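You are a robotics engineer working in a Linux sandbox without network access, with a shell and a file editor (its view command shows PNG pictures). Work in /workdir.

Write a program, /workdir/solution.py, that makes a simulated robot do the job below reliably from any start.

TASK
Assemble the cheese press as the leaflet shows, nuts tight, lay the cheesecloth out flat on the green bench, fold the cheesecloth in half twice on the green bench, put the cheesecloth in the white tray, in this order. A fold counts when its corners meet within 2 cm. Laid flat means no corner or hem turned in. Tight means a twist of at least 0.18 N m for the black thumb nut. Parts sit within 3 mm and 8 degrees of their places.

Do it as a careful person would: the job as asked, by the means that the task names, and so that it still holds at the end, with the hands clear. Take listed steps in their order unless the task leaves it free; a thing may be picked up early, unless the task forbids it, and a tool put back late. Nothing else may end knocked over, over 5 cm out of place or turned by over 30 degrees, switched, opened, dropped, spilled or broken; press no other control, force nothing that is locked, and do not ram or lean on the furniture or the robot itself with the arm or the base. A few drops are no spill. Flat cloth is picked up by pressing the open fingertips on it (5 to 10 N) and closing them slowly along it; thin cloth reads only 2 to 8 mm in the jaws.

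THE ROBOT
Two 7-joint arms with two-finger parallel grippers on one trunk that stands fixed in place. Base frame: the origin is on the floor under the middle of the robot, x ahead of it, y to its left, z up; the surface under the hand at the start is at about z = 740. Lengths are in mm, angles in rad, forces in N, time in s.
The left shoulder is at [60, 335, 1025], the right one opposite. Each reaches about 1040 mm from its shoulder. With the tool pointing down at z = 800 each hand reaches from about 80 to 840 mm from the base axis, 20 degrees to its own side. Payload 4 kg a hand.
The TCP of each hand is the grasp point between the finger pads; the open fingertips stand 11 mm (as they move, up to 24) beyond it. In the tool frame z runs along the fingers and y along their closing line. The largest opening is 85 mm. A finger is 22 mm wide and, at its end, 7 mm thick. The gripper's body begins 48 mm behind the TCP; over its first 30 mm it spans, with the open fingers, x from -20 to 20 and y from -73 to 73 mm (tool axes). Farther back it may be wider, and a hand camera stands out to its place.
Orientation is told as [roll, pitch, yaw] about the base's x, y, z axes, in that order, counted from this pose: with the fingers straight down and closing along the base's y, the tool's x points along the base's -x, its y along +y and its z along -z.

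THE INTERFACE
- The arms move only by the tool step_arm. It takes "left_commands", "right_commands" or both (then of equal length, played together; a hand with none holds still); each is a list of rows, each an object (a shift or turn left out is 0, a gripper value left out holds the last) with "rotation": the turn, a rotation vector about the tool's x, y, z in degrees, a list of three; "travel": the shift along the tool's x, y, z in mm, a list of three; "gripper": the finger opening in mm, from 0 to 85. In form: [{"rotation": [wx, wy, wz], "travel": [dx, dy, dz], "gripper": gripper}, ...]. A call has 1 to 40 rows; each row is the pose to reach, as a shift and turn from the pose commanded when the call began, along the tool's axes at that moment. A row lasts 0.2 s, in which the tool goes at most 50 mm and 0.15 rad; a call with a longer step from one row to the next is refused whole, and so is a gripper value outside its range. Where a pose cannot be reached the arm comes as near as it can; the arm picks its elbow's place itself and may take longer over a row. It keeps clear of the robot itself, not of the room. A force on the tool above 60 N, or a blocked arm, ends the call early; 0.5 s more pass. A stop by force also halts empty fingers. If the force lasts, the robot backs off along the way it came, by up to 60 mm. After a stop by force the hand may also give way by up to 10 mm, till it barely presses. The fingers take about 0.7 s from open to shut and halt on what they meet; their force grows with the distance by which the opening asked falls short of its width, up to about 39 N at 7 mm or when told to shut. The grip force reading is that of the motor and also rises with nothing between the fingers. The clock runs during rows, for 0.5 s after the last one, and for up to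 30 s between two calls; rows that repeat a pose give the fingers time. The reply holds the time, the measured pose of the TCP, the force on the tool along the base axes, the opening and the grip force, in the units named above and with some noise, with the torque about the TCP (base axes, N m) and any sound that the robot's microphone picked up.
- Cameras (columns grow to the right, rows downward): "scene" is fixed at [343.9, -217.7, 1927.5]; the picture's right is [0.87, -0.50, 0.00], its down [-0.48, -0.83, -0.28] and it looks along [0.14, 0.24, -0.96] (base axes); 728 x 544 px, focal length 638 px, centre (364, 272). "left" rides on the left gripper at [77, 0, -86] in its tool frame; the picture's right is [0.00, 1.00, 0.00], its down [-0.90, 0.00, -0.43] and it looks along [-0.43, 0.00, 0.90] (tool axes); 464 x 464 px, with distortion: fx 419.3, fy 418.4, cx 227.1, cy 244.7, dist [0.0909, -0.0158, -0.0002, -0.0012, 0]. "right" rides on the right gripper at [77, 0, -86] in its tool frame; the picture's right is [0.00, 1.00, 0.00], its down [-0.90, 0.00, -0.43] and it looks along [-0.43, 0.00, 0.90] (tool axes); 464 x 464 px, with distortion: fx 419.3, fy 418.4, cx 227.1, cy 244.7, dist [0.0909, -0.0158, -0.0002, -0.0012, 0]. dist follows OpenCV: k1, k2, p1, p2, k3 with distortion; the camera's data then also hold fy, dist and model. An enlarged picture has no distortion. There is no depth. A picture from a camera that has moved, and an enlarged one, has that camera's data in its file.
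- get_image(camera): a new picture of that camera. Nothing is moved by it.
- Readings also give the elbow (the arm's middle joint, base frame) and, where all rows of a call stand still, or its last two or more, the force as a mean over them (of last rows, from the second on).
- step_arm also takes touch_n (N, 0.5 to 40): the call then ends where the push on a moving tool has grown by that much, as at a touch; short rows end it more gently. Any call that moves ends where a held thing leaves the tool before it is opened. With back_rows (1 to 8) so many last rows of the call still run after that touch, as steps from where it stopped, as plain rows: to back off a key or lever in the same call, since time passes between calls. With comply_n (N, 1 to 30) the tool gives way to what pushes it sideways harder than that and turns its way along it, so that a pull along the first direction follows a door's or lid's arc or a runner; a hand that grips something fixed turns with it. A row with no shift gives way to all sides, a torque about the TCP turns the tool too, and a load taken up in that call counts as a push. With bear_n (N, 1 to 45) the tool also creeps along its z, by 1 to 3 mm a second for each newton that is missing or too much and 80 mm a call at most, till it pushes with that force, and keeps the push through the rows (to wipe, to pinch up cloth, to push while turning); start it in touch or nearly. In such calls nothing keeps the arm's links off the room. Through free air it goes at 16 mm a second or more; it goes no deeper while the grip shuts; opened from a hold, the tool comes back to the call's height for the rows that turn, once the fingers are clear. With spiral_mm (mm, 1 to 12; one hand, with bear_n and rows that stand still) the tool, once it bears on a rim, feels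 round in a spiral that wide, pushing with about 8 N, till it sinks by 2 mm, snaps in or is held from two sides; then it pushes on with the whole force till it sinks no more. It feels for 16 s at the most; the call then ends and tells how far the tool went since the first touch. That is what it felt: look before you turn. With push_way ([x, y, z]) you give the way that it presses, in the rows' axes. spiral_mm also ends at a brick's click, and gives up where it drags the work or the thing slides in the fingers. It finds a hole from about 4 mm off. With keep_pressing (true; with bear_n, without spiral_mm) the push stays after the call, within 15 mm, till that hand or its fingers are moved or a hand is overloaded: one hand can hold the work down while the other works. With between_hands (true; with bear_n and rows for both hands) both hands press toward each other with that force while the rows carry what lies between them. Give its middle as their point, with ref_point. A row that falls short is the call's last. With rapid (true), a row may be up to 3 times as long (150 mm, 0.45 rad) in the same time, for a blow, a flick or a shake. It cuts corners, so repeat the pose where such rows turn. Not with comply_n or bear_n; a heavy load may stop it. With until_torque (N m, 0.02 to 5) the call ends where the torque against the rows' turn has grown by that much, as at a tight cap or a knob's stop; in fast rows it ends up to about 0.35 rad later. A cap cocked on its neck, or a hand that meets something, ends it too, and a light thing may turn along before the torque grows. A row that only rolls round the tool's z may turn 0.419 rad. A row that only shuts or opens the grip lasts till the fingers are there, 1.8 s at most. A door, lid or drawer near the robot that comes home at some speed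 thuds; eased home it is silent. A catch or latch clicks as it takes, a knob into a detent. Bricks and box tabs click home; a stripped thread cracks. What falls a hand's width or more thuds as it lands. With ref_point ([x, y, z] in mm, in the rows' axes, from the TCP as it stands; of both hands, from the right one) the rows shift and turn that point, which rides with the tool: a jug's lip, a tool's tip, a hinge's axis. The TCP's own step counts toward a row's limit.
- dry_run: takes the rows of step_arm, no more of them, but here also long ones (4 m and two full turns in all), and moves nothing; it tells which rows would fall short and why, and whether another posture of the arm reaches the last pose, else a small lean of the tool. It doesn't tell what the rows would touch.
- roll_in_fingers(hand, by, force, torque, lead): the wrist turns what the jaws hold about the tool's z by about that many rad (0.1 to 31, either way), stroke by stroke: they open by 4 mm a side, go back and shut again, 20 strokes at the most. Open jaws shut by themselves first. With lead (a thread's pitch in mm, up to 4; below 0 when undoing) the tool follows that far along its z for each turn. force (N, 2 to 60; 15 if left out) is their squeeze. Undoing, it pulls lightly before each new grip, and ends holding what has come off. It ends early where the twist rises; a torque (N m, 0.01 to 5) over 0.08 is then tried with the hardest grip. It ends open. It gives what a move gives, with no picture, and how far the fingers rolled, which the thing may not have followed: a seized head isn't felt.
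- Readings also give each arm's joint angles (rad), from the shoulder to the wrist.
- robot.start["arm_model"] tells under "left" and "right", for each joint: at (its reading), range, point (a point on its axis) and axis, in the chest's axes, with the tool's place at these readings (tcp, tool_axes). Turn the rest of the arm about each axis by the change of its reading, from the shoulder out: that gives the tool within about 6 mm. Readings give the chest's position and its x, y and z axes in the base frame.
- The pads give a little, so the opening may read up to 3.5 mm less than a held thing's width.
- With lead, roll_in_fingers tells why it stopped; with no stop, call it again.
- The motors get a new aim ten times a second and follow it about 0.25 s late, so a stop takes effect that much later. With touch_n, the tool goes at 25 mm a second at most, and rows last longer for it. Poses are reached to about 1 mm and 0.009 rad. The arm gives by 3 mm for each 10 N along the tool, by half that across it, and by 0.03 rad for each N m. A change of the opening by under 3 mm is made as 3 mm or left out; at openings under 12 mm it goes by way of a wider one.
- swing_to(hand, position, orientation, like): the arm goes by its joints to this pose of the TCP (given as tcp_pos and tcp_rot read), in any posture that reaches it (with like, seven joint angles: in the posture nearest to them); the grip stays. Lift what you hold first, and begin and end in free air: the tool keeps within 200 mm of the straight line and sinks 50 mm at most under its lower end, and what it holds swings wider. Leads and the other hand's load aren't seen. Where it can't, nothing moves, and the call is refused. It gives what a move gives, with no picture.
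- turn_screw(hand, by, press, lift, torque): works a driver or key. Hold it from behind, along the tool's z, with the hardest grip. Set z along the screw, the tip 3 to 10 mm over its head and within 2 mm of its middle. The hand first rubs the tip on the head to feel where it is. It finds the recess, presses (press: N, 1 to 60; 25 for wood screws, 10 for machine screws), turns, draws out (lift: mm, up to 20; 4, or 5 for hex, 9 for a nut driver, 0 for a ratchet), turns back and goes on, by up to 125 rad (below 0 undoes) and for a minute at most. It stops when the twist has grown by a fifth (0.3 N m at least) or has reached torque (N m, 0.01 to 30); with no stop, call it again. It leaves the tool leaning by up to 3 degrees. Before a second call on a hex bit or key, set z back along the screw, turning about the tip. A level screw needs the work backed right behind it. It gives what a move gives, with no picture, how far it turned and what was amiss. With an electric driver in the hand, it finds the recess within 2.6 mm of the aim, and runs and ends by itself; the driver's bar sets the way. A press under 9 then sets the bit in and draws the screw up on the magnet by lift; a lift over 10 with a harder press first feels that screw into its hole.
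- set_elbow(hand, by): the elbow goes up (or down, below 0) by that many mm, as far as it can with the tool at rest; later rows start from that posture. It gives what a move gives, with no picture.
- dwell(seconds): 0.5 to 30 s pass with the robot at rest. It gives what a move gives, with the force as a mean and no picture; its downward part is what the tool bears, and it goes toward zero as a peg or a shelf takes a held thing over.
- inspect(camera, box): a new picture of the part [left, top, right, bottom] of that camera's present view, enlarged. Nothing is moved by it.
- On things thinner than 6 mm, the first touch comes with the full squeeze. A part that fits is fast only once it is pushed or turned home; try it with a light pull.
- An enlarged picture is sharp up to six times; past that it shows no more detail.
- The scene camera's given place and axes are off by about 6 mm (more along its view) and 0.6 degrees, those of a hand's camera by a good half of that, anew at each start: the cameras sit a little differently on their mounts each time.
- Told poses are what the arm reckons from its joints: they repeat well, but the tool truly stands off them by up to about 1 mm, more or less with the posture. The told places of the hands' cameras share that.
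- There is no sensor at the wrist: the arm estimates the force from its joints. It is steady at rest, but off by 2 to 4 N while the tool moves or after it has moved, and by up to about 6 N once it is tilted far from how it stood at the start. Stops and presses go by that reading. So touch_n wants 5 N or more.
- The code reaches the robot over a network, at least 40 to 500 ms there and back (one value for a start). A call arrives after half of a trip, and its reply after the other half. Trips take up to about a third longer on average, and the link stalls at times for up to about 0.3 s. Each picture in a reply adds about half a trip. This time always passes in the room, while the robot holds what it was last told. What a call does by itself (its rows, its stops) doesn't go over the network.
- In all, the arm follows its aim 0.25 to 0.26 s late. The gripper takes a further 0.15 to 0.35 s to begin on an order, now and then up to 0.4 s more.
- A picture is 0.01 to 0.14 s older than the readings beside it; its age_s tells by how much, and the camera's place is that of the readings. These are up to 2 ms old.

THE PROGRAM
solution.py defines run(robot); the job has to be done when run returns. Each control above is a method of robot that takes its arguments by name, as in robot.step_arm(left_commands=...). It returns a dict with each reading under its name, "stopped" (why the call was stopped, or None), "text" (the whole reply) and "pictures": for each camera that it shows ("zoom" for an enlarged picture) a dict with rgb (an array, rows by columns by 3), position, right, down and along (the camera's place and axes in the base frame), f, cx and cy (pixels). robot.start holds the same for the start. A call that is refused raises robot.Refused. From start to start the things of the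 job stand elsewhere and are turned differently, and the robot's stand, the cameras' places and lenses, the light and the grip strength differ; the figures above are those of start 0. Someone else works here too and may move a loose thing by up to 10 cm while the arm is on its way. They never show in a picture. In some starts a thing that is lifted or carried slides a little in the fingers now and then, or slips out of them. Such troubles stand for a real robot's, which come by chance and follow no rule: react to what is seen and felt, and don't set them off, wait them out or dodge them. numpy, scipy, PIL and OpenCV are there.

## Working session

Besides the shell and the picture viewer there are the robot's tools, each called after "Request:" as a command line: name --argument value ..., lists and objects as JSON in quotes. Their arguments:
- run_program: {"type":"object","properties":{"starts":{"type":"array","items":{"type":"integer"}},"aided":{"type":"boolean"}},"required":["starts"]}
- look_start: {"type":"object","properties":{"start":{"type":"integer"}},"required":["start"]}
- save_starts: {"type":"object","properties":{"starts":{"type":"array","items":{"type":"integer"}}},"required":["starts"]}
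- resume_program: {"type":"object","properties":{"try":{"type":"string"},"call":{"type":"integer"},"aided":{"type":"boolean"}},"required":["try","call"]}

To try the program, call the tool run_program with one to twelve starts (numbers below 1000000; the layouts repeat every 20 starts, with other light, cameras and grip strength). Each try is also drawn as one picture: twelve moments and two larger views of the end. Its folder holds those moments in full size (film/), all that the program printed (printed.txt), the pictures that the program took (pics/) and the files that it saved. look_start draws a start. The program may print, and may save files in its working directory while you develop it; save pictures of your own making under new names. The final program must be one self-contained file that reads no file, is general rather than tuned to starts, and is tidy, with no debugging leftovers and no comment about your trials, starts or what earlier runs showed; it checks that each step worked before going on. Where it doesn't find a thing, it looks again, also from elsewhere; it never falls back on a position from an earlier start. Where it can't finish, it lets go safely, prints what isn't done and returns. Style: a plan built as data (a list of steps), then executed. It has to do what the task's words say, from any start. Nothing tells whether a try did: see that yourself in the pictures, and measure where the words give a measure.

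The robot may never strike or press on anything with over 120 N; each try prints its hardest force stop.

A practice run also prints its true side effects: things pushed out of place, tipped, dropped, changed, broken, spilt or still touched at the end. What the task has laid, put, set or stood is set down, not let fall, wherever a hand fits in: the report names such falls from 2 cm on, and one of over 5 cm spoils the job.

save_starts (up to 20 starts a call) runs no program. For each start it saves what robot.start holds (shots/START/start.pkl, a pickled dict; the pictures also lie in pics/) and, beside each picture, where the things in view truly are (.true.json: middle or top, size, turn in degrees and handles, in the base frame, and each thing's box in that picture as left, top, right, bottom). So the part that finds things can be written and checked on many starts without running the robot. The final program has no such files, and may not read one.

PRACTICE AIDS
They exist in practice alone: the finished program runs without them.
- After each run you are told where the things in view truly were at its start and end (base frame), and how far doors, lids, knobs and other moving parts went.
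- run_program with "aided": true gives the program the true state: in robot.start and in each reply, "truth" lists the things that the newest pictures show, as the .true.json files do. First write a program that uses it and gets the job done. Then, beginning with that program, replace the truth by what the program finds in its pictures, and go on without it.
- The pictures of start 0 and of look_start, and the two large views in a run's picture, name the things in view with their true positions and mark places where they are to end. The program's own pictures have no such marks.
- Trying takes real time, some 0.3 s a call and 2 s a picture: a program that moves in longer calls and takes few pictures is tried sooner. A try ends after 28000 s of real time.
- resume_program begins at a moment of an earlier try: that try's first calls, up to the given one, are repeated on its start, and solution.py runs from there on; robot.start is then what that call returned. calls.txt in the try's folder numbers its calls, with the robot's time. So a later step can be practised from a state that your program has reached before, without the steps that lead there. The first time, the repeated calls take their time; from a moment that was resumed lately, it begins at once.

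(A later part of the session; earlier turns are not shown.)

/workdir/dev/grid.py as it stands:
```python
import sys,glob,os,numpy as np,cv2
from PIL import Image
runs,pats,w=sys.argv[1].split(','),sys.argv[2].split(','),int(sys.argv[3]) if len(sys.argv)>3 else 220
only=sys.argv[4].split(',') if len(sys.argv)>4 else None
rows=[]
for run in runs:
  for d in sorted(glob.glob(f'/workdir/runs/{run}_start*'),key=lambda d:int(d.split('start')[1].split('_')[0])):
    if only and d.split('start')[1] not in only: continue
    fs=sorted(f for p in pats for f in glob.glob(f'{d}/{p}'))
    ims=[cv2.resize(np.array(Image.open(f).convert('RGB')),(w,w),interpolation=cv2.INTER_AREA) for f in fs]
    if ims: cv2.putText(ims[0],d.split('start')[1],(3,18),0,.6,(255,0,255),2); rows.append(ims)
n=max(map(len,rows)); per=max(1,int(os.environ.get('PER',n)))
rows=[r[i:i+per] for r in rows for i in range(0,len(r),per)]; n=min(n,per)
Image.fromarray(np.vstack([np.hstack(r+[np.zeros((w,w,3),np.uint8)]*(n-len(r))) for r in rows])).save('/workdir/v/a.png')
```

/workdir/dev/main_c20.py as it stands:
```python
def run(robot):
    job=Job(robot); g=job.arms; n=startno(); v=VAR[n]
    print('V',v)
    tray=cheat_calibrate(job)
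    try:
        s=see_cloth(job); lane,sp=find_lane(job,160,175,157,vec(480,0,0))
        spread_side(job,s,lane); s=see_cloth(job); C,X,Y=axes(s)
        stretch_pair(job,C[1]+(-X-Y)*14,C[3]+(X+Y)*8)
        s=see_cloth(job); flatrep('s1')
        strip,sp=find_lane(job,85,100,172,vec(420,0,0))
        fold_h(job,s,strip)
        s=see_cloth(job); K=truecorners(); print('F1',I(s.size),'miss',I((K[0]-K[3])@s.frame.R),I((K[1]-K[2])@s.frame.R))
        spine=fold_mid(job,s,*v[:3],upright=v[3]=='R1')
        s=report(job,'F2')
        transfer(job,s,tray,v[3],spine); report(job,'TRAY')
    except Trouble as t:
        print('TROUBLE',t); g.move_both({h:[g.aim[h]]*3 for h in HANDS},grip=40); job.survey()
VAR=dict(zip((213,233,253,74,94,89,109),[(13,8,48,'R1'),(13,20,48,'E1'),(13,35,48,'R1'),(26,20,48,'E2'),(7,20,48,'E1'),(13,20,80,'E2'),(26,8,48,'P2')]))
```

Request:
run_program --starts '[213,233,253,74,94,89,109]' --aided true

```text
start 213: the program ran to its end; ended at 247 s after 90 calls; force stops 0; side effects: none; picture: runs/047_start213/film.png
truly, at the start (base frame, mm): cheese press base middle [640.0, 304.0, 810.0], turned -148.0 degrees; cheese hoop middle [421.0, 391.0, 775.0], turned 24.0 degrees; wooden follower middle [395.0, 248.0, 784.0], turned 89.0 degrees; press bar middle [312.0, 312.0, 766.0], turned -88.0 degrees; black thumb nut middle [290.0, 170.0, 757.0], turned 18.0 degrees; black thumb nut middle [415.0, 147.0, 757.0], turned 173.0 degrees; cheesecloth middle [509.0, -70.0, 751.0], its own corners [[639.0, -145.0, 741.0], [651.0, 20.0, 741.0], [358.0, 10.0, 741.0], [401.0, -207.0, 741.0]], 59% lying open; green bench top [663.0, -170.0, 740.0], turned -90.0 degrees; cloth tray top [595.0, -349.0, 744.0], turned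 -102.0 degrees; white tray middle [595.0, -349.0, 755.0], turned -102.0 degrees; press parts board middle [383.0, 280.0, 748.0], turned -88.0 degrees
truly, at the end (base frame, mm): cheese press base middle [640.0, 304.0, 810.0], turned -148.0 degrees; cheese hoop middle [421.0, 391.0, 775.0], turned 24.0 degrees; wooden follower middle [395.0, 248.0, 784.0], turned 89.0 degrees; press bar middle [312.0, 312.0, 766.0], turned -88.0 degrees; black thumb nut middle [290.0, 170.0, 757.0], turned 18.0 degrees; black thumb nut middle [415.0, 147.0, 757.0], turned 173.0 degrees; cheesecloth middle [626.0, -383.0, 758.0], its own corners [[560.0, -336.0, 759.0], [572.0, -350.0, 748.0], [651.0, -314.0, 745.0], [569.0, -304.0, 745.0]], 24% lying open; green bench top [663.0, -170.0, 740.0], turned -90.0 degrees; cloth tray top [603.0, -354.0, 744.0], turned -100.0 degrees; brown shorts middle [661.0, -632.0, 772.0], its own corners (two of the hem, then the upper outer ends) [[618.0, -593.0, 741.0], [638.0, -699.0, 741.0], [666.0, -710.0, 763.0], [575.0, -600.0, 741.0]], the middle of its top edge [675.0, -712.0, 791.0], 21% lying open; white tray middle [603.0, -354.0, 755.0], turned -100.0 degrees; press parts board middle [383.0, 280.0, 748.0], turned -88.0 degrees

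start 233: the program ran to its end; ended at 232 s after 91 calls; force stops 0; side effects: none; picture: runs/047_start233/film.png
truly, at the start (base frame, mm): cheese press base middle [640.0, 304.0, 810.0], turned -148.0 degrees; cheese hoop middle [421.0, 391.0, 775.0], turned 24.0 degrees; wooden follower middle [395.0, 248.0, 784.0], turned 89.0 degrees; press bar middle [312.0, 312.0, 766.0], turned -88.0 degrees; black thumb nut middle [290.0, 170.0, 757.0], turned 18.0 degrees; black thumb nut middle [415.0, 147.0, 757.0], turned 173.0 degrees; cheesecloth middle [509.0, -70.0, 751.0], its own corners [[639.0, -145.0, 741.0], [651.0, 20.0, 741.0], [358.0, 10.0, 741.0], [401.0, -207.0, 741.0]], 59% lying open; green bench top [663.0, -170.0, 740.0], turned -90.0 degrees; cloth tray top [595.0, -349.0, 744.0], turned -102.0 degrees; press parts board middle [383.0, 280.0, 748.0], turned -88.0 degrees; white tray middle [595.0, -349.0, 755.0], turned -102.0 degrees; cheese press leaflet middle [915.0, -67.0, 873.0], turned -91.0 degrees
truly, at the end (base frame, mm): cheese press base middle [640.0, 304.0, 810.0], turned -148.0 degrees; cheese hoop middle [421.0, 391.0, 775.0], turned 24.0 degrees; wooden follower middle [395.0, 248.0, 784.0], turned 89.0 degrees; press bar middle [312.0, 312.0, 766.0], turned -88.0 degrees; black thumb nut middle [290.0, 170.0, 757.0], turned 18.0 degrees; black thumb nut middle [415.0, 147.0, 757.0], turned 173.0 degrees; cheesecloth middle [603.0, -363.0, 756.0], its own corners [[497.0, -337.0, 755.0], [581.0, -339.0, 745.0], [582.0, -266.0, 755.0], [601.0, -291.0, 745.0]], 26% lying open; green bench top [663.0, -170.0, 740.0], turned -90.0 degrees; cloth tray top [605.0, -352.0, 744.0], turned -103.0 degrees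; brown shorts middle [661.0, -632.0, 772.0], its own corners (two of the hem, then the upper outer ends) [[618.0, -593.0, 741.0], [638.0, -699.0, 741.0], [666.0, -710.0, 763.0], [575.0, -600.0, 741.0]], the middle of its top edge [675.0, -712.0, 791.0], 21% lying open; white tray middle [605.0, -352.0, 755.0], turned -103.0 degrees; press parts board middle [383.0, 280.0, 748.0], turned -88.0 degrees

start 253: the program ran to its end; ended at 258 s after 90 calls; force stops 0; side effects: none; picture: runs/047_start253/film.png
truly, at the start (base frame, mm): cheese press base middle [640.0, 304.0, 810.0], turned -149.0 degrees; cheese hoop middle [421.0, 391.0, 775.0], turned 24.0 degrees; wooden follower middle [395.0, 248.0, 784.0], turned 89.0 degrees; press bar middle [312.0, 312.0, 766.0], turned -88.0 degrees; black thumb nut middle [290.0, 170.0, 757.0], turned 18.0 degrees; black thumb nut middle [415.0, 147.0, 757.0], turned 173.0 degrees; cheesecloth middle [509.0, -70.0, 751.0], its own corners [[639.0, -145.0, 741.0], [651.0, 20.0, 741.0], [358.0, 10.0, 741.0], [401.0, -207.0, 741.0]], 59% lying open; green bench top [663.0, -170.0, 740.0], turned -90.0 degrees; cloth tray top [595.0, -350.0, 744.0], turned -102.0 degrees; press parts board middle [383.0, 280.0, 748.0], turned -88.0 degrees; white tray middle [595.0, -350.0, 755.0], turned -102.0 degrees
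truly, at the end (base frame, mm): cheese press base middle [640.0, 304.0, 810.0], turned -149.0 degrees; cheese hoop middle [421.0, 391.0, 775.0], turned 24.0 degrees; wooden follower middle [395.0, 248.0, 784.0], turned 89.0 degrees; press bar middle [312.0, 312.0, 766.0], turned -88.0 degrees; black thumb nut middle [290.0, 170.0, 757.0], turned 18.0 degrees; black thumb nut middle [415.0, 147.0, 757.0], turned 173.0 degrees; cheesecloth middle [619.0, -363.0, 758.0], its own corners [[542.0, -346.0, 760.0], [551.0, -334.0, 754.0], [594.0, -280.0, 755.0], [607.0, -276.0, 745.0]], 23% lying open; green bench top [663.0, -170.0, 740.0], turned -90.0 degrees; cloth tray top [603.0, -350.0, 744.0], turned -103.0 degrees; brown shorts middle [661.0, -632.0, 772.0], its own corners (two of the hem, then the upper outer ends) [[618.0, -593.0, 741.0], [638.0, -700.0, 741.0], [666.0, -711.0, 763.0], [575.0, -600.0, 741.0]], the middle of its top edge [674.0, -712.0, 791.0], 21% lying open; white tray middle [603.0, -350.0, 755.0], turned -103.0 degrees; press parts board middle [383.0, 280.0, 748.0], turned -88.0 degrees

start 74: the program ran to its end; ended at 241 s after 91 calls; force stops 0; side effects: none; picture: runs/047_start74/film.png
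truly, at the start (base frame, mm): cheese press base middle [592.0, 342.0, 810.0], turned -40.0 degrees; cheese hoop middle [401.0, 391.0, 775.0], turned 178.0 degrees; wooden follower middle [389.0, 296.0, 784.0], turned -90.0 degrees; press bar middle [279.0, 356.0, 766.0], turned -90.0 degrees; black thumb nut middle [256.0, 187.0, 757.0], turned -122.0 degrees; black thumb nut middle [349.0, 216.0, 757.0], turned -90.0 degrees; cheesecloth middle [412.0, 29.0, 749.0], its own corners [[541.0, -58.0, 741.0], [555.0, 101.0, 741.0], [262.0, 113.0, 741.0], [296.0, -108.0, 741.0]], 57% lying open; green bench top [613.0, -120.0, 740.0], turned -90.0 degrees; cloth tray top [527.0, -323.0, 744.0], turned -87.0 degrees; press parts board middle [349.0, 321.0, 748.0], turned -90.0 degrees; white tray middle [527.0, -323.0, 755.0], turned -87.0 degrees
truly, at the end (base frame, mm): cheese press base middle [592.0, 342.0, 810.0], turned -40.0 degrees; cheese hoop middle [401.0, 391.0, 775.0], turned 178.0 degrees; wooden follower middle [389.0, 296.0, 784.0], turned -90.0 degrees; press bar middle [279.0, 356.0, 766.0], turned -90.0 degrees; black thumb nut middle [256.0, 187.0, 757.0], turned -122.0 degrees; black thumb nut middle [349.0, 216.0, 757.0], turned -90.0 degrees; cheesecloth middle [520.0, -347.0, 751.0], its own corners [[421.0, -306.0, 745.0], [459.0, -248.0, 747.0], [449.0, -266.0, 745.0], [415.0, -408.0, 763.0]], 32% lying open; green bench top [613.0, -120.0, 740.0], turned -90.0 degrees; cloth tray top [527.0, -323.0, 744.0], turned -87.0 degrees; brown shorts middle [611.0, -582.0, 772.0], its own corners (two of the hem, then the upper outer ends) [[568.0, -543.0, 741.0], [588.0, -649.0, 741.0], [616.0, -661.0, 763.0], [525.0, -550.0, 741.0]], the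 middle of its top edge [625.0, -662.0, 791.0], 21% lying open; press parts board middle [349.0, 321.0, 748.0], turned -90.0 degrees; white tray middle [527.0, -323.0, 755.0], turned -87.0 degrees

start 94: the program ran to its end; ended at 232 s after 91 calls; force stops 0; side effects: none; picture: runs/047_start94/film.png
truly, at the start (base frame, mm): cheese press base middle [592.0, 342.0, 810.0], turned -40.0 degrees; cheese hoop middle [401.0, 391.0, 775.0], turned 178.0 degrees; wooden follower middle [389.0, 296.0, 784.0], turned -90.0 degrees; press bar middle [279.0, 356.0, 766.0], turned -90.0 degrees; black thumb nut middle [256.0, 187.0, 757.0], turned -123.0 degrees; black thumb nut middle [349.0, 216.0, 757.0], turned -90.0 degrees; cheesecloth middle [412.0, 28.0, 749.0], its own corners [[541.0, -58.0, 741.0], [555.0, 101.0, 741.0], [262.0, 113.0, 741.0], [296.0, -108.0, 741.0]], 57% lying open; green bench top [613.0, -120.0, 740.0], turned -90.0 degrees; cloth tray top [527.0, -323.0, 744.0], turned -87.0 degrees; press parts board middle [349.0, 321.0, 748.0], turned -90.0 degrees; white tray middle [527.0, -323.0, 755.0], turned -87.0 degrees
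truly, at the end (base frame, mm): cheese press base middle [592.0, 342.0, 810.0], turned -40.0 degrees; cheese hoop middle [401.0, 391.0, 775.0], turned 178.0 degrees; wooden follower middle [389.0, 296.0, 784.0], turned -90.0 degrees; press bar middle [279.0, 356.0, 766.0], turned -90.0 degrees; black thumb nut middle [256.0, 187.0, 757.0], turned -123.0 degrees; black thumb nut middle [349.0, 216.0, 757.0], turned -90.0 degrees; cheesecloth middle [552.0, -347.0, 756.0], its own corners [[479.0, -422.0, 748.0], [543.0, -401.0, 744.0], [471.0, -278.0, 756.0], [482.0, -290.0, 745.0]], 24% lying open; green bench top [613.0, -120.0, 740.0], turned -90.0 degrees; cloth tray top [527.0, -323.0, 744.0], turned -87.0 degrees; brown shorts middle [611.0, -582.0, 772.0], its own corners (two of the hem, then the upper outer ends) [[568.0, -543.0, 741.0], [588.0, -650.0, 741.0], [616.0, -661.0, 763.0], [525.0, -550.0, 741.0]], the middle of its top edge [624.0, -662.0, 791.0], 21% lying open; press parts board middle [349.0, 321.0, 748.0], turned -90.0 degrees; white tray middle [527.0, -323.0, 755.0], turned -87.0 degrees

start 89: the program ran to its end; ended at 231 s after 63 calls; force stops 0; side effects: none; picture: runs/047_start89/film.png
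truly, at the start (base frame, mm): cheese press base middle [694.0, 291.0, 810.0], turned -84.0 degrees; cheese hoop middle [481.0, 450.0, 775.0], turned -41.0 degrees; wooden follower middle [569.0, 319.0, 781.0], turned -85.0 degrees; press bar middle [380.0, 360.0, 766.0], turned -90.0 degrees; black thumb nut middle [396.0, 196.0, 757.0], turned -101.0 degrees; black thumb nut middle [497.0, 249.0, 757.0], turned -93.0 degrees; cheesecloth middle [608.0, -14.0, 750.0], its own corners [[738.0, -98.0, 741.0], [752.0, 70.0, 741.0], [458.0, 72.0, 741.0], [495.0, -148.0, 741.0]], 59% lying open; green bench top [713.0, -120.0, 740.0], turned -90.0 degrees; cloth tray top [625.0, -311.0, 744.0], turned -99.0 degrees; press parts board middle [450.0, 325.0, 748.0], turned -90.0 degrees; white tray middle [625.0, -311.0, 755.0], turned -99.0 degrees
truly, at the end (base frame, mm): cheese press base middle [694.0, 291.0, 810.0], turned -84.0 degrees; cheese hoop middle [481.0, 450.0, 775.0], turned -41.0 degrees; wooden follower middle [569.0, 319.0, 781.0], turned -85.0 degrees; press bar middle [380.0, 360.0, 766.0], turned -90.0 degrees; black thumb nut middle [396.0, 196.0, 757.0], turned -101.0 degrees; black thumb nut middle [497.0, 249.0, 757.0], turned -93.0 degrees; cheesecloth middle [417.0, 9.0, 745.0], its own corners [[342.0, -124.0, 741.0], [322.0, 123.0, 742.0], [341.0, 131.0, 741.0], [344.0, -116.0, 742.0]], 42% lying open; green bench top [713.0, -120.0, 740.0], turned -90.0 degrees; cloth tray top [625.0, -311.0, 744.0], turned -99.0 degrees; brown shorts middle [711.0, -582.0, 772.0], its own corners (two of the hem, then the upper outer ends) [[668.0, -542.0, 741.0], [688.0, -649.0, 741.0], [716.0, -660.0, 763.0], [625.0, -550.0, 741.0]], the middle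 of its top edge [725.0, -662.0, 791.0], 21% lying open; press parts board middle [450.0, 325.0, 748.0], turned -90.0 degrees

start 109: the program ran to its end; ended at 229 s after 91 calls; force stops 0; side effects: none; picture: runs/047_start109/film.png
truly, at the start (base frame, mm): cheese press base middle [694.0, 291.0, 810.0], turned -84.0 degrees; cheese hoop middle [481.0, 450.0, 775.0], turned -41.0 degrees; wooden follower middle [569.0, 319.0, 781.0], turned -85.0 degrees; press bar middle [380.0, 360.0, 766.0], turned -90.0 degrees; black thumb nut middle [396.0, 196.0, 757.0], turned -101.0 degrees; black thumb nut middle [497.0, 249.0, 757.0], turned -93.0 degrees; cheesecloth middle [608.0, -14.0, 750.0], its own corners [[738.0, -98.0, 741.0], [752.0, 70.0, 741.0], [458.0, 72.0, 741.0], [495.0, -148.0, 741.0]], 59% lying open; green bench top [713.0, -120.0, 740.0], turned -90.0 degrees; cloth tray top [625.0, -311.0, 744.0], turned -99.0 degrees; press parts board middle [450.0, 325.0, 748.0], turned -90.0 degrees; white tray middle [625.0, -311.0, 755.0], turned -99.0 degrees
truly, at the end (base frame, mm): cheese press base middle [694.0, 291.0, 810.0], turned -84.0 degrees; cheese hoop middle [481.0, 450.0, 775.0], turned -41.0 degrees; wooden follower middle [569.0, 319.0, 781.0], turned -85.0 degrees; press bar middle [380.0, 360.0, 766.0], turned -90.0 degrees; black thumb nut middle [396.0, 196.0, 757.0], turned -101.0 degrees; black thumb nut middle [497.0, 249.0, 757.0], turned -93.0 degrees; cheesecloth middle [607.0, -338.0, 755.0], its own corners [[684.0, -263.0, 749.0], [732.0, -288.0, 745.0], [489.0, -240.0, 768.0], [606.0, -282.0, 748.0]], 36% lying open; green bench top [713.0, -120.0, 740.0], turned -90.0 degrees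; cloth tray top [625.0, -311.0, 744.0], turned -99.0 degrees; brown shorts middle [711.0, -582.0, 772.0], its own corners (two of the hem, then the upper outer ends) [[668.0, -542.0, 741.0], [688.0, -649.0, 741.0], [716.0, -660.0, 763.0], [625.0, -550.0, 741.0]], the middle of its top edge [725.0, -662.0, 791.0], 21% lying open; press parts board middle [450.0, 325.0, 748.0], turned -90.0 degrees
```

```bash
cd /workdir; cat > dev/cs2.sh <<'E'
#!/bin/bash
for d in $(ls -d /workdir/runs/$1* | sort -V); do echo "## $(basename $d) $(grep -v '   cloth' $d/log.txt | awk '/^F1|^TROUBLE/{f=1} f||!/^ g /' | grep -v 'stops so far[^|]*$\|^ *q ' | cut -c1-${2:-110} | tr '\n' ';' | sed 's/  */ /g; s/, /,/g') $(grep -A12 Traceback $d/printed.txt | tail -4)"; done
E
chmod +x dev/cs2.sh; dev/cs2.sh 047; python3 dev/grid.py 047 's*_hang.png,s*_t.png,s*_h.png,s09_z.png,s1?_z.png' 220
```

```text
## 047_start74 V (26,20,48,'E2');s0 w 311 K2 [-314,147,0] K3 [-310,-129,0];s1 w 316 K2 [-318,140,0] K3 [-310,-142,0];F1 [156,316] miss [-2,-1,-2] [6,5,0]; g 4.0 2.9; held x [13,-8,-21,17] y [-136,143,126,-133] z [1,2,1,2]; g 2.9 1.6; hang x [5,6,-18,8] y [-3,1,5,-4] z [36,34,60,44]; off x [6,8,-19,5] y [4,8,-9,-4] z [1,6,1,1];F2 [164,155] SPREAD 31 x [5,6,-17,6] y [5,9,-11,-3] z [1,6,1,1]; g 7.9 5.9; g 2.0 3.2; h x [3,1,3,-7] y [-12,56,39,-83] z [19,66,62,7]; g 2.0 3.2;TRAY [165,168] SPREAD 166 x [-15,21,12,-18] y [1,60,41,-102] z [5,7,5,23]; 
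## 047_start89 V (13,20,80,'E2');s0 w 309 K2 [-314,148,1] K3 [-311,-137,1];s1 w 315 K2 [-319,143,0] K3 [-313,-168,0];F1 [156,319] miss [4,-8,-2] [-19,-4,1]; g 8.4 87.8;TROUBLE the left hand does not hold the cloth; #60 step_arm: stopped in row 3 (left hand): the held thing left the tool; 
## 047_start94 V (7,20,48,'E1');s0 w 311 K2 [-314,150,0] K3 [-310,-126,0];s1 w 315 K2 [-319,141,0] K3 [-310,-140,0];F1 [156,315] miss [2,1,-3] [12,3,0]; g 7.7 1.9; held x [3,7,-9,-1] y [-153,152,142,-140] z [2,1,1,2]; g 1.9 1.6; hang x [66,40,-54,-52] y [-56,50,3,3] z [5,2,36,38]; off x [78,77,-78,-78] y [-40,58,-2,-16] z [1,5,14,19];F2 [165,158] SPREAD 172 x [77,78,-78,-78] y [-41,57,-1,-15] z [1,5,14,19]; g 2.9 3.5; g 2.9 1.9; h x [86,66,-82,-70] y [8,29,-22,-15] z [20,27,67,61]; g 2.9 1.9;TRAY [125,165] SPREAD 144 x [-19,46,-18,-8] y [-73,-56,71,58] z [8,4,16,5]; 
## 047_start109 V (26,8,48,'P2');s0 w 310 K2 [-313,150,0] K3 [-308,-135,0];s1 w 315 K2 [-319,145,0] K3 [-312,-167,0];F1 [149,275] miss [7,-3,0] [37,7,1]; g 1.9 1.9; held x [74,-49,-79,54] y [-135,127,126,-119] z [1,2,1,1]; g 1.9 1.9; hang x [68,24,-99,7] y [-21,48,-1,-27] z [16,1,67,45]; off x [79,86,-141,-24] y [-9,42,-22,-12] z [2,5,1,12];F2 [200,147] SPREAD 237 x [70,96,-139,-27] y [-38,6,33,-2] z [2,5,1,12]; g 2.2 3.0; g 2.2 3.0; h x [16,18,-75,41] y [7,18,6,-31] z [155,163,1,64]; g 2.2 3.0; #86 step_arm: stopped in row 4 (left hand): the held thing left the tool;TRAY [205,155] SPREAD 248 x [52,106,-141,-17] y [21,11,-13,-19] z [9,5,28,8]; 
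## 047_start213 V (13,8,48,'R1');s0 w 308 K2 [-313,156,0] K3 [-311,-137,1];s1 w 315 K2 [-320,147,0] K3 [-314,-166,0];F1 [157,317] miss [2,0,-2] [1,3,-1]; g 7.8 1.9; held x [8,2,-8,-2] y [-152,154,134,-136] z [1,2,1,2]; g 1.6 3.1; hang x [22,38,-29,-30] y [-1,13,10,-23] z [1,1,52,52]; off x [34,33,-39,-27] y [32,34,-13,-54] z [1,1,1,12];F2 [155,171] SPREAD 107 x [29,28,-37,-20] y [37,39,-18,-57] z [1,1,1,12]; g 6.8 1.9; g 2.5 1.6; h x [29,33,-31,-31] y [18,23,-16,-26] z [1,1,41,47]; g 2.5 1.6;TRAY [143,161] SPREAD 94 x [-28,-16,63,-19] y [-10,-24,11,22] z [19,8,5,5]; 
## 047_start233 V (13,20,48,'E1');s0 w 309 K2 [-314,147,0] K3 [-310,-138,1];s1 w 315 K2 [-320,144,0] K3 [-313,-167,0];F1 [158,317] miss [1,-1,-2] [1,4,0]; g 8.5 4.9; held x [8,-3,-10,5] y [-151,155,136,-141] z [1,4,1,2]; g 1.6 2.3; hang x [57,-10,-35,-13] y [-20,24,19,-23] z [1,3,38,46]; off x [68,-3,-43,-22] y [23,27,6,-55] z [1,11,1,13];F2 [172,179] SPREAD 118 x [61,-9,-43,-9] y [37,26,-4,-59] z [1,11,1,13]; g 6.8 2.9; g 6.5 2.3; h x [45,14,-35,-24] y [-20,23,-1,-3] z [3,26,60,97]; g 2.9 2.3;TRAY [157,148] SPREAD 114 x [-66,18,14,34] y [-33,-30,43,20] z [15,5,15,5]; 
## 047_start253 V (13,35,48,'R1');s0 w 309 K2 [-313,150,0] K3 [-307,-128,0];s1 w 316 K2 [-320,147,0] K3 [-313,-167,0];F1 [156,315] miss [3,0,-2] [1,3,-1]; g 7.2 6.5; held x [17,-10,-14,7] y [-152,150,137,-135] z [1,1,1,1]; g 1.9 3.1; hang x [50,0,-36,-14] y [-24,26,15,-17] z [1,1,33,40]; off x [45,21,-50,-17] y [31,11,6,-48] z [1,1,1,11];F2 [173,175] SPREAD 101 x [45,21,-50,-16] y [32,11,5,-48] z [1,1,1,11]; g 4.3 9.6; g 4.1 9.1; h x [39,28,-29,-39] y [13,-1,-11,-1] z [8,18,45,70]; g 4.1 2.4;TRAY [144,152] SPREAD 96 x [-13,-10,6,16] y [-47,-32,35,44] z [20,14,15,5]; 
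```

View /workdir/v/a.png

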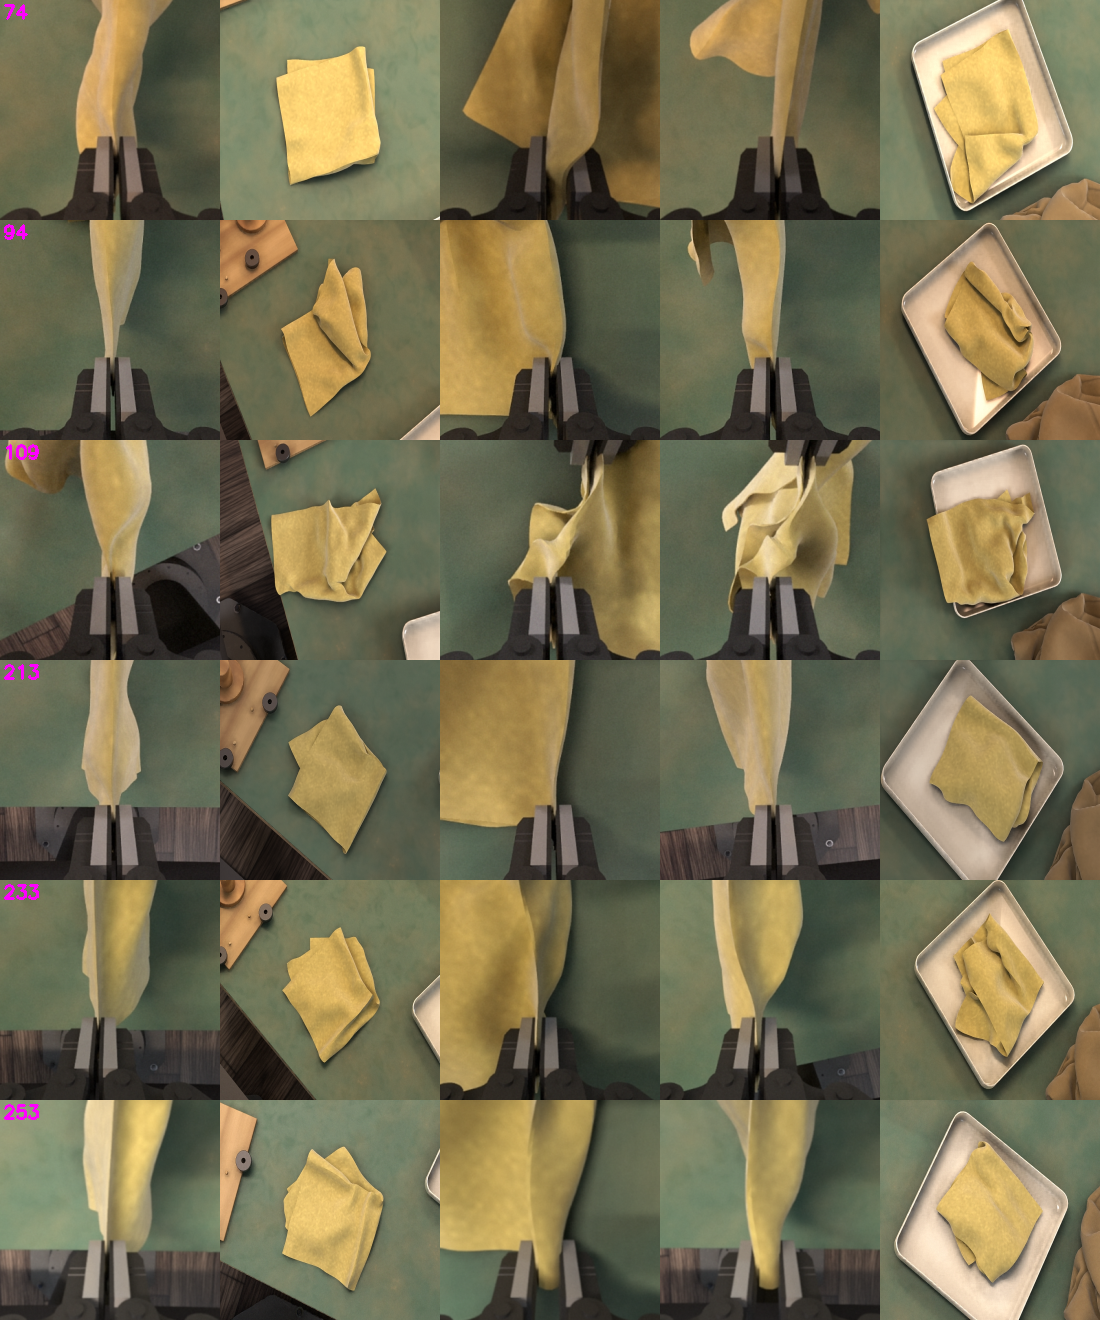

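```bash
cd /workdir && python3 dev/grid.py 047 's02_s.png,s0[345]_z.png' 300 74,89,109,213
```

```text
(no output)
```

View /workdir/v/a.png

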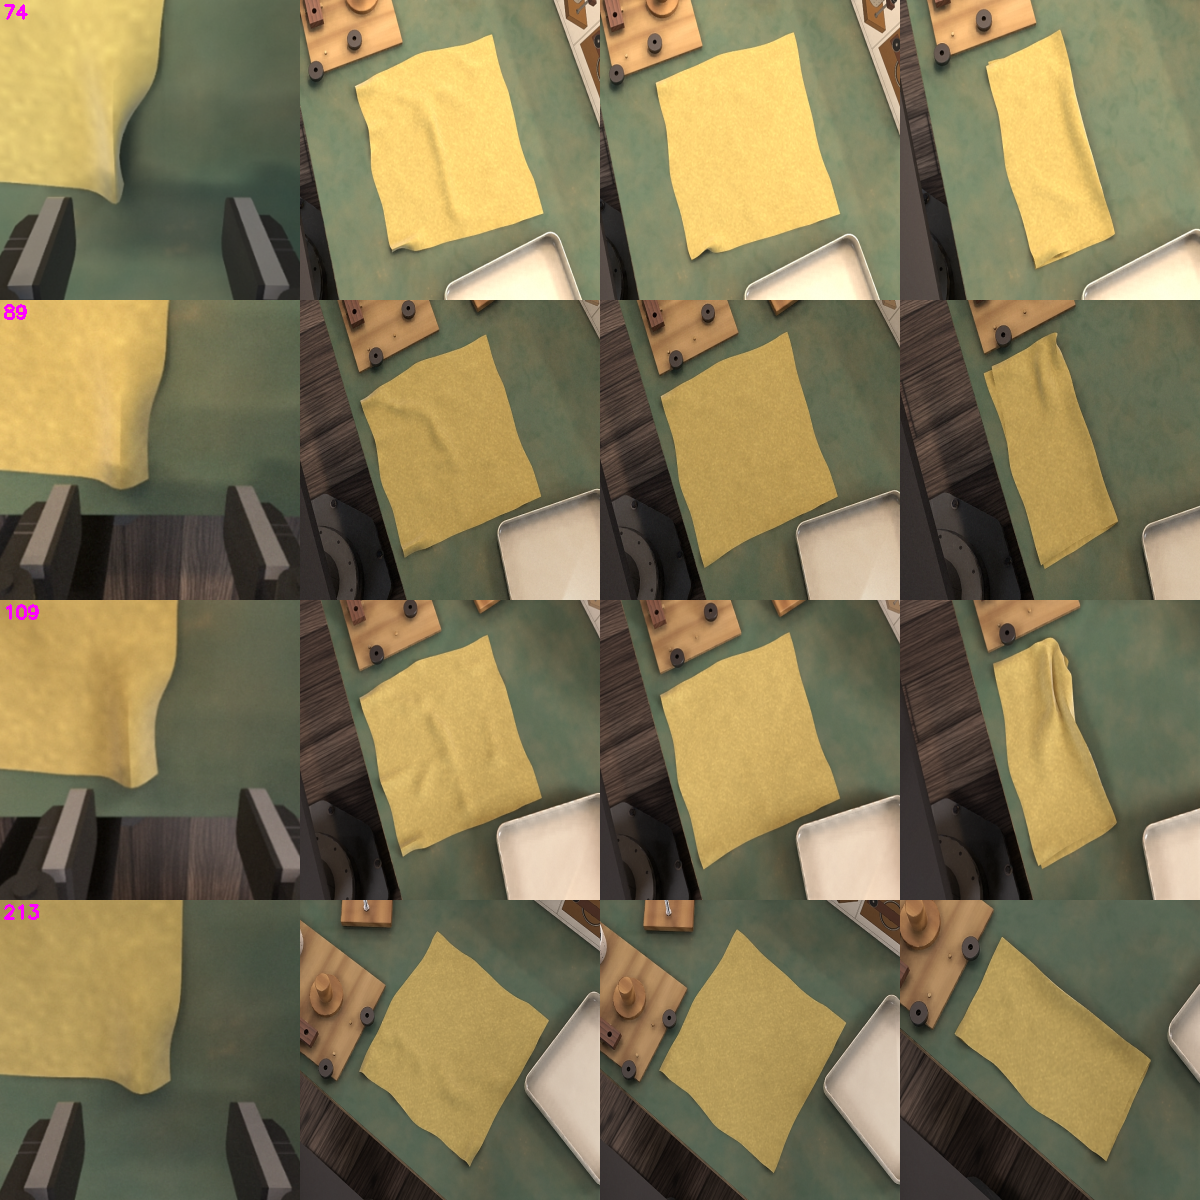

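```bash
cd /workdir; ls; ls dev; wc -l dev/[1-9][0-9]_*.py dev/nip.py dev/cdev.py dev/aid.py dev/main_c20.py; cat dev/10_core.py
```

```text
__pycache__
dev
pics
runs
shots
solution.py
start0
v
10_core.py
20_vision.py
25_models.py
30_parts.py
35_job.py
40_press.py
50_cloth.py
80_exec.py
aid.py
base0.py
build.sh
cdev.py
cl.py
cl2.py
counter
cs.sh
cs2.sh
dims.py
grid.py
main_c1.py
main_c10.py
main_c11.py
main_c12.py
main_c13.py
main_c14.py
main_c15.py
main_c16.py
main_c17.py
main_c18.py
main_c19.py
main_c2.py
main_c20.py
main_c3.py
main_c4.py
main_c5.py
main_c6.py
main_c7.py
main_c8.py
main_c9.py
main_data.py
main_k1.py
main_p1.py
main_p2.py
main_p3.py
main_p4.py
main_p5.py
main_p6.py
main_r1.py
main_r2.py
main_r3.py
main_r4.py
mock.py
nip.py
old_50_cloth.py
show.py
sum.sh
tools.py
trace.py
  307 dev/10_core.py
   91 dev/20_vision.py
  269 dev/25_models.py
   26 dev/30_parts.py
   78 dev/35_job.py
  403 dev/40_press.py
  208 dev/50_cloth.py
   45 dev/80_exec.py
   79 dev/nip.py
   33 dev/cdev.py
   51 dev/aid.py
   18 dev/main_c20.py
 1608 total
"""Assemble the cheese press, then spread, fold and put away the cheesecloth.

Lengths are in mm and angles in rad, in the robot's base frame unless a name says otherwise.
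"""
import math
from dataclasses import dataclass, field

import cv2
import numpy as np
from scipy import ndimage
from scipy.optimize import least_squares
from scipy.spatial.transform import Rotation

PI = math.pi
HANDS = ("left", "right")
SIDE = {"left": 1.0, "right": -1.0}
UP = np.array([0.0, 0.0, 1.0])
FINGERS_DOWN = np.diag([-1.0, 1.0, -1.0])
BENCH = 740.0
TRAVEL_Z = 975.0


class Trouble(Exception):
    """A step did not work out; it may be tried again."""


# ---------------------------------------------------------------- geometry

def vec(*values):
    return np.array(values, float)


def norm(v):
    return float(np.linalg.norm(v))


def unit(v):
    return np.asarray(v, float) / max(norm(v), 1e-9)


def at_height(point, z):
    return vec(point[0], point[1], z)


def heading(v):
    return math.atan2(v[1], v[0])


def along(angle):
    return vec(math.cos(angle), math.sin(angle), 0.0)


def wrap(angle, period=2 * PI):
    return (angle + period / 2) % period - period / 2


def turned(rotvec):
    return Rotation.from_rotvec(rotvec).as_matrix()


def about_z(angle):
    return turned(UP * angle)


def rotvec_of(matrix):
    return Rotation.from_matrix(matrix).as_rotvec()


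def swing(a, b):
    """The smallest rotation, as a vector, that takes direction a to direction b."""
    axis = np.cross(a, b)
    return unit(axis) * math.atan2(norm(axis), float(np.dot(a, b)))


@dataclass
class Frame:
    """A rigid placement: origin p, and the axes as the columns of R."""
    p: np.ndarray
    R: np.ndarray = field(default_factory=lambda: np.eye(3))

    def __matmul__(self, other):
        return Frame(self.p + self.R @ other.p, self.R @ other.R)

    def inverse(self):
        return Frame(-self.R.T @ self.p, self.R.T)

    def place(self, points):
        return np.asarray(points, float) @ self.R.T + self.p

    def local(self, points):
        return (np.asarray(points, float) - self.p) @ self.R

    def nudged(self, step):
        return Frame(self.p + step[:3], turned(step[3:6]) @ self.R)

    @property
    def yaw(self):
        return heading(self.R[:, 0])

    @property
    def tilt(self):
        return math.acos(min(1.0, abs(self.R[2, 2])))


@dataclass
class Pose:
    """A tool pose. Its yaw is not wrapped: 0 and 2 pi are the two ends of the wrist's travel."""
    p: np.ndarray
    yaw: float = PI
    lean: np.ndarray = field(default_factory=lambda: np.zeros(3))

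    @staticmethod
    def of(frame, near_yaw):
        lean = swing(-UP, frame.R[:, 2])
        yaw = heading((turned(-lean) @ frame.R @ FINGERS_DOWN)[:, 0])
        return Pose(frame.p.copy(), near_yaw + wrap(yaw - near_yaw), lean)

    @property
    def frame(self):
        return Frame(self.p, turned(self.lean) @ about_z(self.yaw) @ FINGERS_DOWN)

    def shifted(self, shift):
        return Pose(self.p + shift, self.yaw, self.lean)

    def at(self, z):
        return Pose(at_height(self.p, z), self.yaw, self.lean)

    def toward(self, other, share):
        return Pose(self.p + (other.p - self.p) * share, self.yaw + (other.yaw - self.yaw) * share,
                    self.lean + (other.lean - self.lean) * share)


def shoulder(hand):
    return vec(60.0, 335.0 * SIDE[hand], 1025.0)


def easy_yaw(hand, point):
    """The yaw at which the wrist is in the middle of its travel over this point."""
    return PI + heading(point - shoulder(hand))


def nearest_yaw(yaw, wanted, period=2 * PI):
    return wanted + wrap(yaw - wanted, period)


def stretch(hand, pose):
    """How far the wrist is from the shoulder in this pose."""
    return norm(pose.p - 310 * pose.frame.R[:, 2] - shoulder(hand))


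def within_reach(hand, pose):
    """The pose, leaning toward the shoulder or away from it as far as the arm needs."""
    inward = np.cross(UP, unit(at_height(shoulder(hand) - pose.p, 0)))
    way = inward if stretch(hand, pose) > 500 else -inward
    for angle in np.arange(0, 1.2, 0.02):
        leaning = Pose(pose.p, pose.yaw, pose.lean + way * angle)
        if 248 < stretch(hand, leaning) < 724:
            break
    return leaning


# ---------------------------------------------------------------- the arms

class Arms:
    """Moves the two arms in base-frame poses and keeps their latest readings."""

    def __init__(self, robot):
        self.robot = robot
        self.reading = robot.start
        self.aim = {}
        for hand in HANDS:
            self.resync(hand)

    def call(self, name, **arguments):
        try:
            reply = getattr(self.robot, name)(**arguments)
        except self.robot.Refused as refusal:
            raise Trouble(f"{name} was refused: {refusal}") from refusal
        if "left_tcp_pos" in reply:
            self.reading = reply
        return reply

    def tool(self, hand):
        turn = Rotation.from_euler("xyz", self.reading[hand + "_tcp_rot"]).as_matrix()
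        return Frame(vec(*self.reading[hand + "_tcp_pos"]), turn @ FINGERS_DOWN)

    def joints(self, hand):
        return vec(*self.reading[hand + "_joint angles"])

    def gap(self, hand):
        return float(self.reading[hand + "_finger_gap"])

    def force(self, hand):
        return vec(*self.reading.get(hand + "_mean force", self.reading[hand + "_ft_force"]))

    def resync(self, hand):
        """Takes the measured pose as the aim. The last joint tells how far the wrist is wound."""
        tool = self.tool(hand)
        self.aim[hand] = Pose.of(tool, easy_yaw(hand, tool.p) - SIDE[hand] * self.joints(hand)[6])

    def rows(self, hand, poses, grips=None):
        start = self.aim[hand].frame.inverse()
        rows = []
        for i, pose in enumerate(poses):
            step = start @ pose.frame
            rows.append({"travel": step.p.tolist(), "rotation": np.degrees(rotvec_of(step.R)).tolist()})
            if grips is not None and grips[i] is not None:
                rows[-1]["gripper"] = float(grips[i])
        return rows

    def play(self, paths, grips=None, **options):
        """Runs one pose a row for each hand in paths. Returns why it was stopped, or None."""
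        for first in range(0, len(next(iter(paths.values()))), 40):
            part = slice(first, first + 40)
            commands = {hand + "_commands": self.rows(hand, path[part], grips and grips[part])
                        for hand, path in paths.items()}
            reply = self.call("step_arm", **commands, **options)
            stopped = reply["stopped"] or ("out of reach" if "out of reach" in reply["text"] else None)
            for hand, path in paths.items():
                self.aim[hand] = path[part][-1]
                if stopped or "bear_n" in options:
                    self.resync(hand)
            if stopped:
                return stopped
        return None

    def trace(self, routes, speed):
        """Cuts routes (equally many way poses for each hand) into rows."""
        paths = {hand: [] for hand in routes}
        here = {hand: self.aim[hand] for hand in routes}
        for goals in zip(*routes.values()):
            count = 1
            for hand, goal in zip(routes, goals):
                turn = abs(goal.yaw - here[hand].yaw) + norm(goal.lean - here[hand].lean)
                count = max(count, math.ceil(norm(goal.p - here[hand].p) / (0.2 * speed)), math.ceil(turn / 0.14))
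            for hand, goal in zip(routes, goals):
                paths[hand] += [here[hand].toward(goal, (i + 1) / count) for i in range(count)]
                here[hand] = goal
        return paths

    def move_both(self, routes, speed=230.0, grip=None, rest=0, **options):
        paths = self.trace(routes, speed)
        paths = {hand: path + path[-1:] * rest for hand, path in paths.items()}
        count = len(next(iter(paths.values())))
        return self.play(paths, None if grip is None else [grip] * count, **options)

    def move(self, hand, *route, **options):
        return self.move_both({hand: route}, **options)

    def grip(self, hand, opening):
        return self.play({hand: [self.aim[hand]] * 2}, [opening] * 2)

    def settle(self, hand, pose):
        """Goes to the pose and takes out what the readings show of the remaining error."""
        self.move(hand, pose, speed=100)
        for _ in range(3):
            tool, aim = Pose.of(self.tool(hand), pose.yaw), self.aim[hand]
            if norm((tool.p - pose.p)[:2]) < 0.3 and abs(tool.yaw - pose.yaw) < 0.003:
                return
            self.move(hand, Pose(aim.p + pose.p - tool.p, aim.yaw + pose.yaw - tool.yaw, aim.lean))

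    def lower(self, hand, z, touch=7.0, speed=25.0):
        """Feels its way straight down to z. Returns how far above z it ended."""
        self.move(hand, self.aim[hand].at(z), speed=speed, touch_n=touch)
        return self.tool(hand).p[2] - z

    def press_down(self, paths, force, grips=None, **options):
        """Runs the paths while the hands push down with this force."""
        frame = self.aim[next(iter(paths))].frame
        return self.play(paths, grips, bear_n=force, push_way=(frame.R.T @ -UP).tolist(), **options)

    def crossing(self, hand, pose, height):
        """A route to the pose that goes up to this height, across and down."""
        here = self.aim[hand]
        top = [here.at(max(here.p[2], height)), pose.at(max(pose.p[2], height))]
        return [within_reach(hand, way) for way in top] + [pose]

    def travel(self, hand, pose, height=TRAVEL_Z, **options):
        stopped = self.move(hand, *self.crossing(hand, pose, height), **options)
        if stopped and norm(self.tool(hand).p - pose.p) > 8:
            raise Trouble(f"the {hand} hand did not get through: {stopped}")

    def swing(self, hand, pose):
        """Goes to the pose by the joints, through free air, and ends with the elbow a little outward."""
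        bearing = SIDE[hand] * heading(pose.p - shoulder(hand))
        twist = SIDE[hand] * (pose.yaw - easy_yaw(hand, pose.p))
        turn = Rotation.from_matrix(pose.frame.R @ FINGERS_DOWN).as_euler("xyz")
        self.call("swing_to", hand=hand, position=pose.p.tolist(), orientation=turn.tolist(),
                  like=[-bearing - 0.5, 0.6, -0.7, 1.4, 0.35, 1.3, -twist - 0.3])
        self.resync(hand)

    def rise(self, height, hands=HANDS):
        low = [hand for hand in hands if self.aim[hand].p[2] < height - 5]
        if low:
            self.move_both({hand: [within_reach(hand, self.aim[hand].at(height))] for hand in low})

    def park(self, hands=HANDS):
        """Takes the arms out of the scene camera's way."""
        spots = {hand: Pose(vec(400, 620 * SIDE[hand], 1020), PI + 0.7 * SIDE[hand]) for hand in hands}
        away = [hand for hand in hands if norm(self.aim[hand].p - spots[hand].p) > 8]
        self.rise(TRAVEL_Z, away)
        for hand in sorted(away, key=lambda hand: self.aim[hand].p[0]):
            try:
                self.swing(hand, spots[hand])
            except Trouble:
                self.move(hand, within_reach(hand, self.aim[hand].shifted(vec(0, 200 * SIDE[hand], 0))))
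                self.swing(hand, spots[hand])
```

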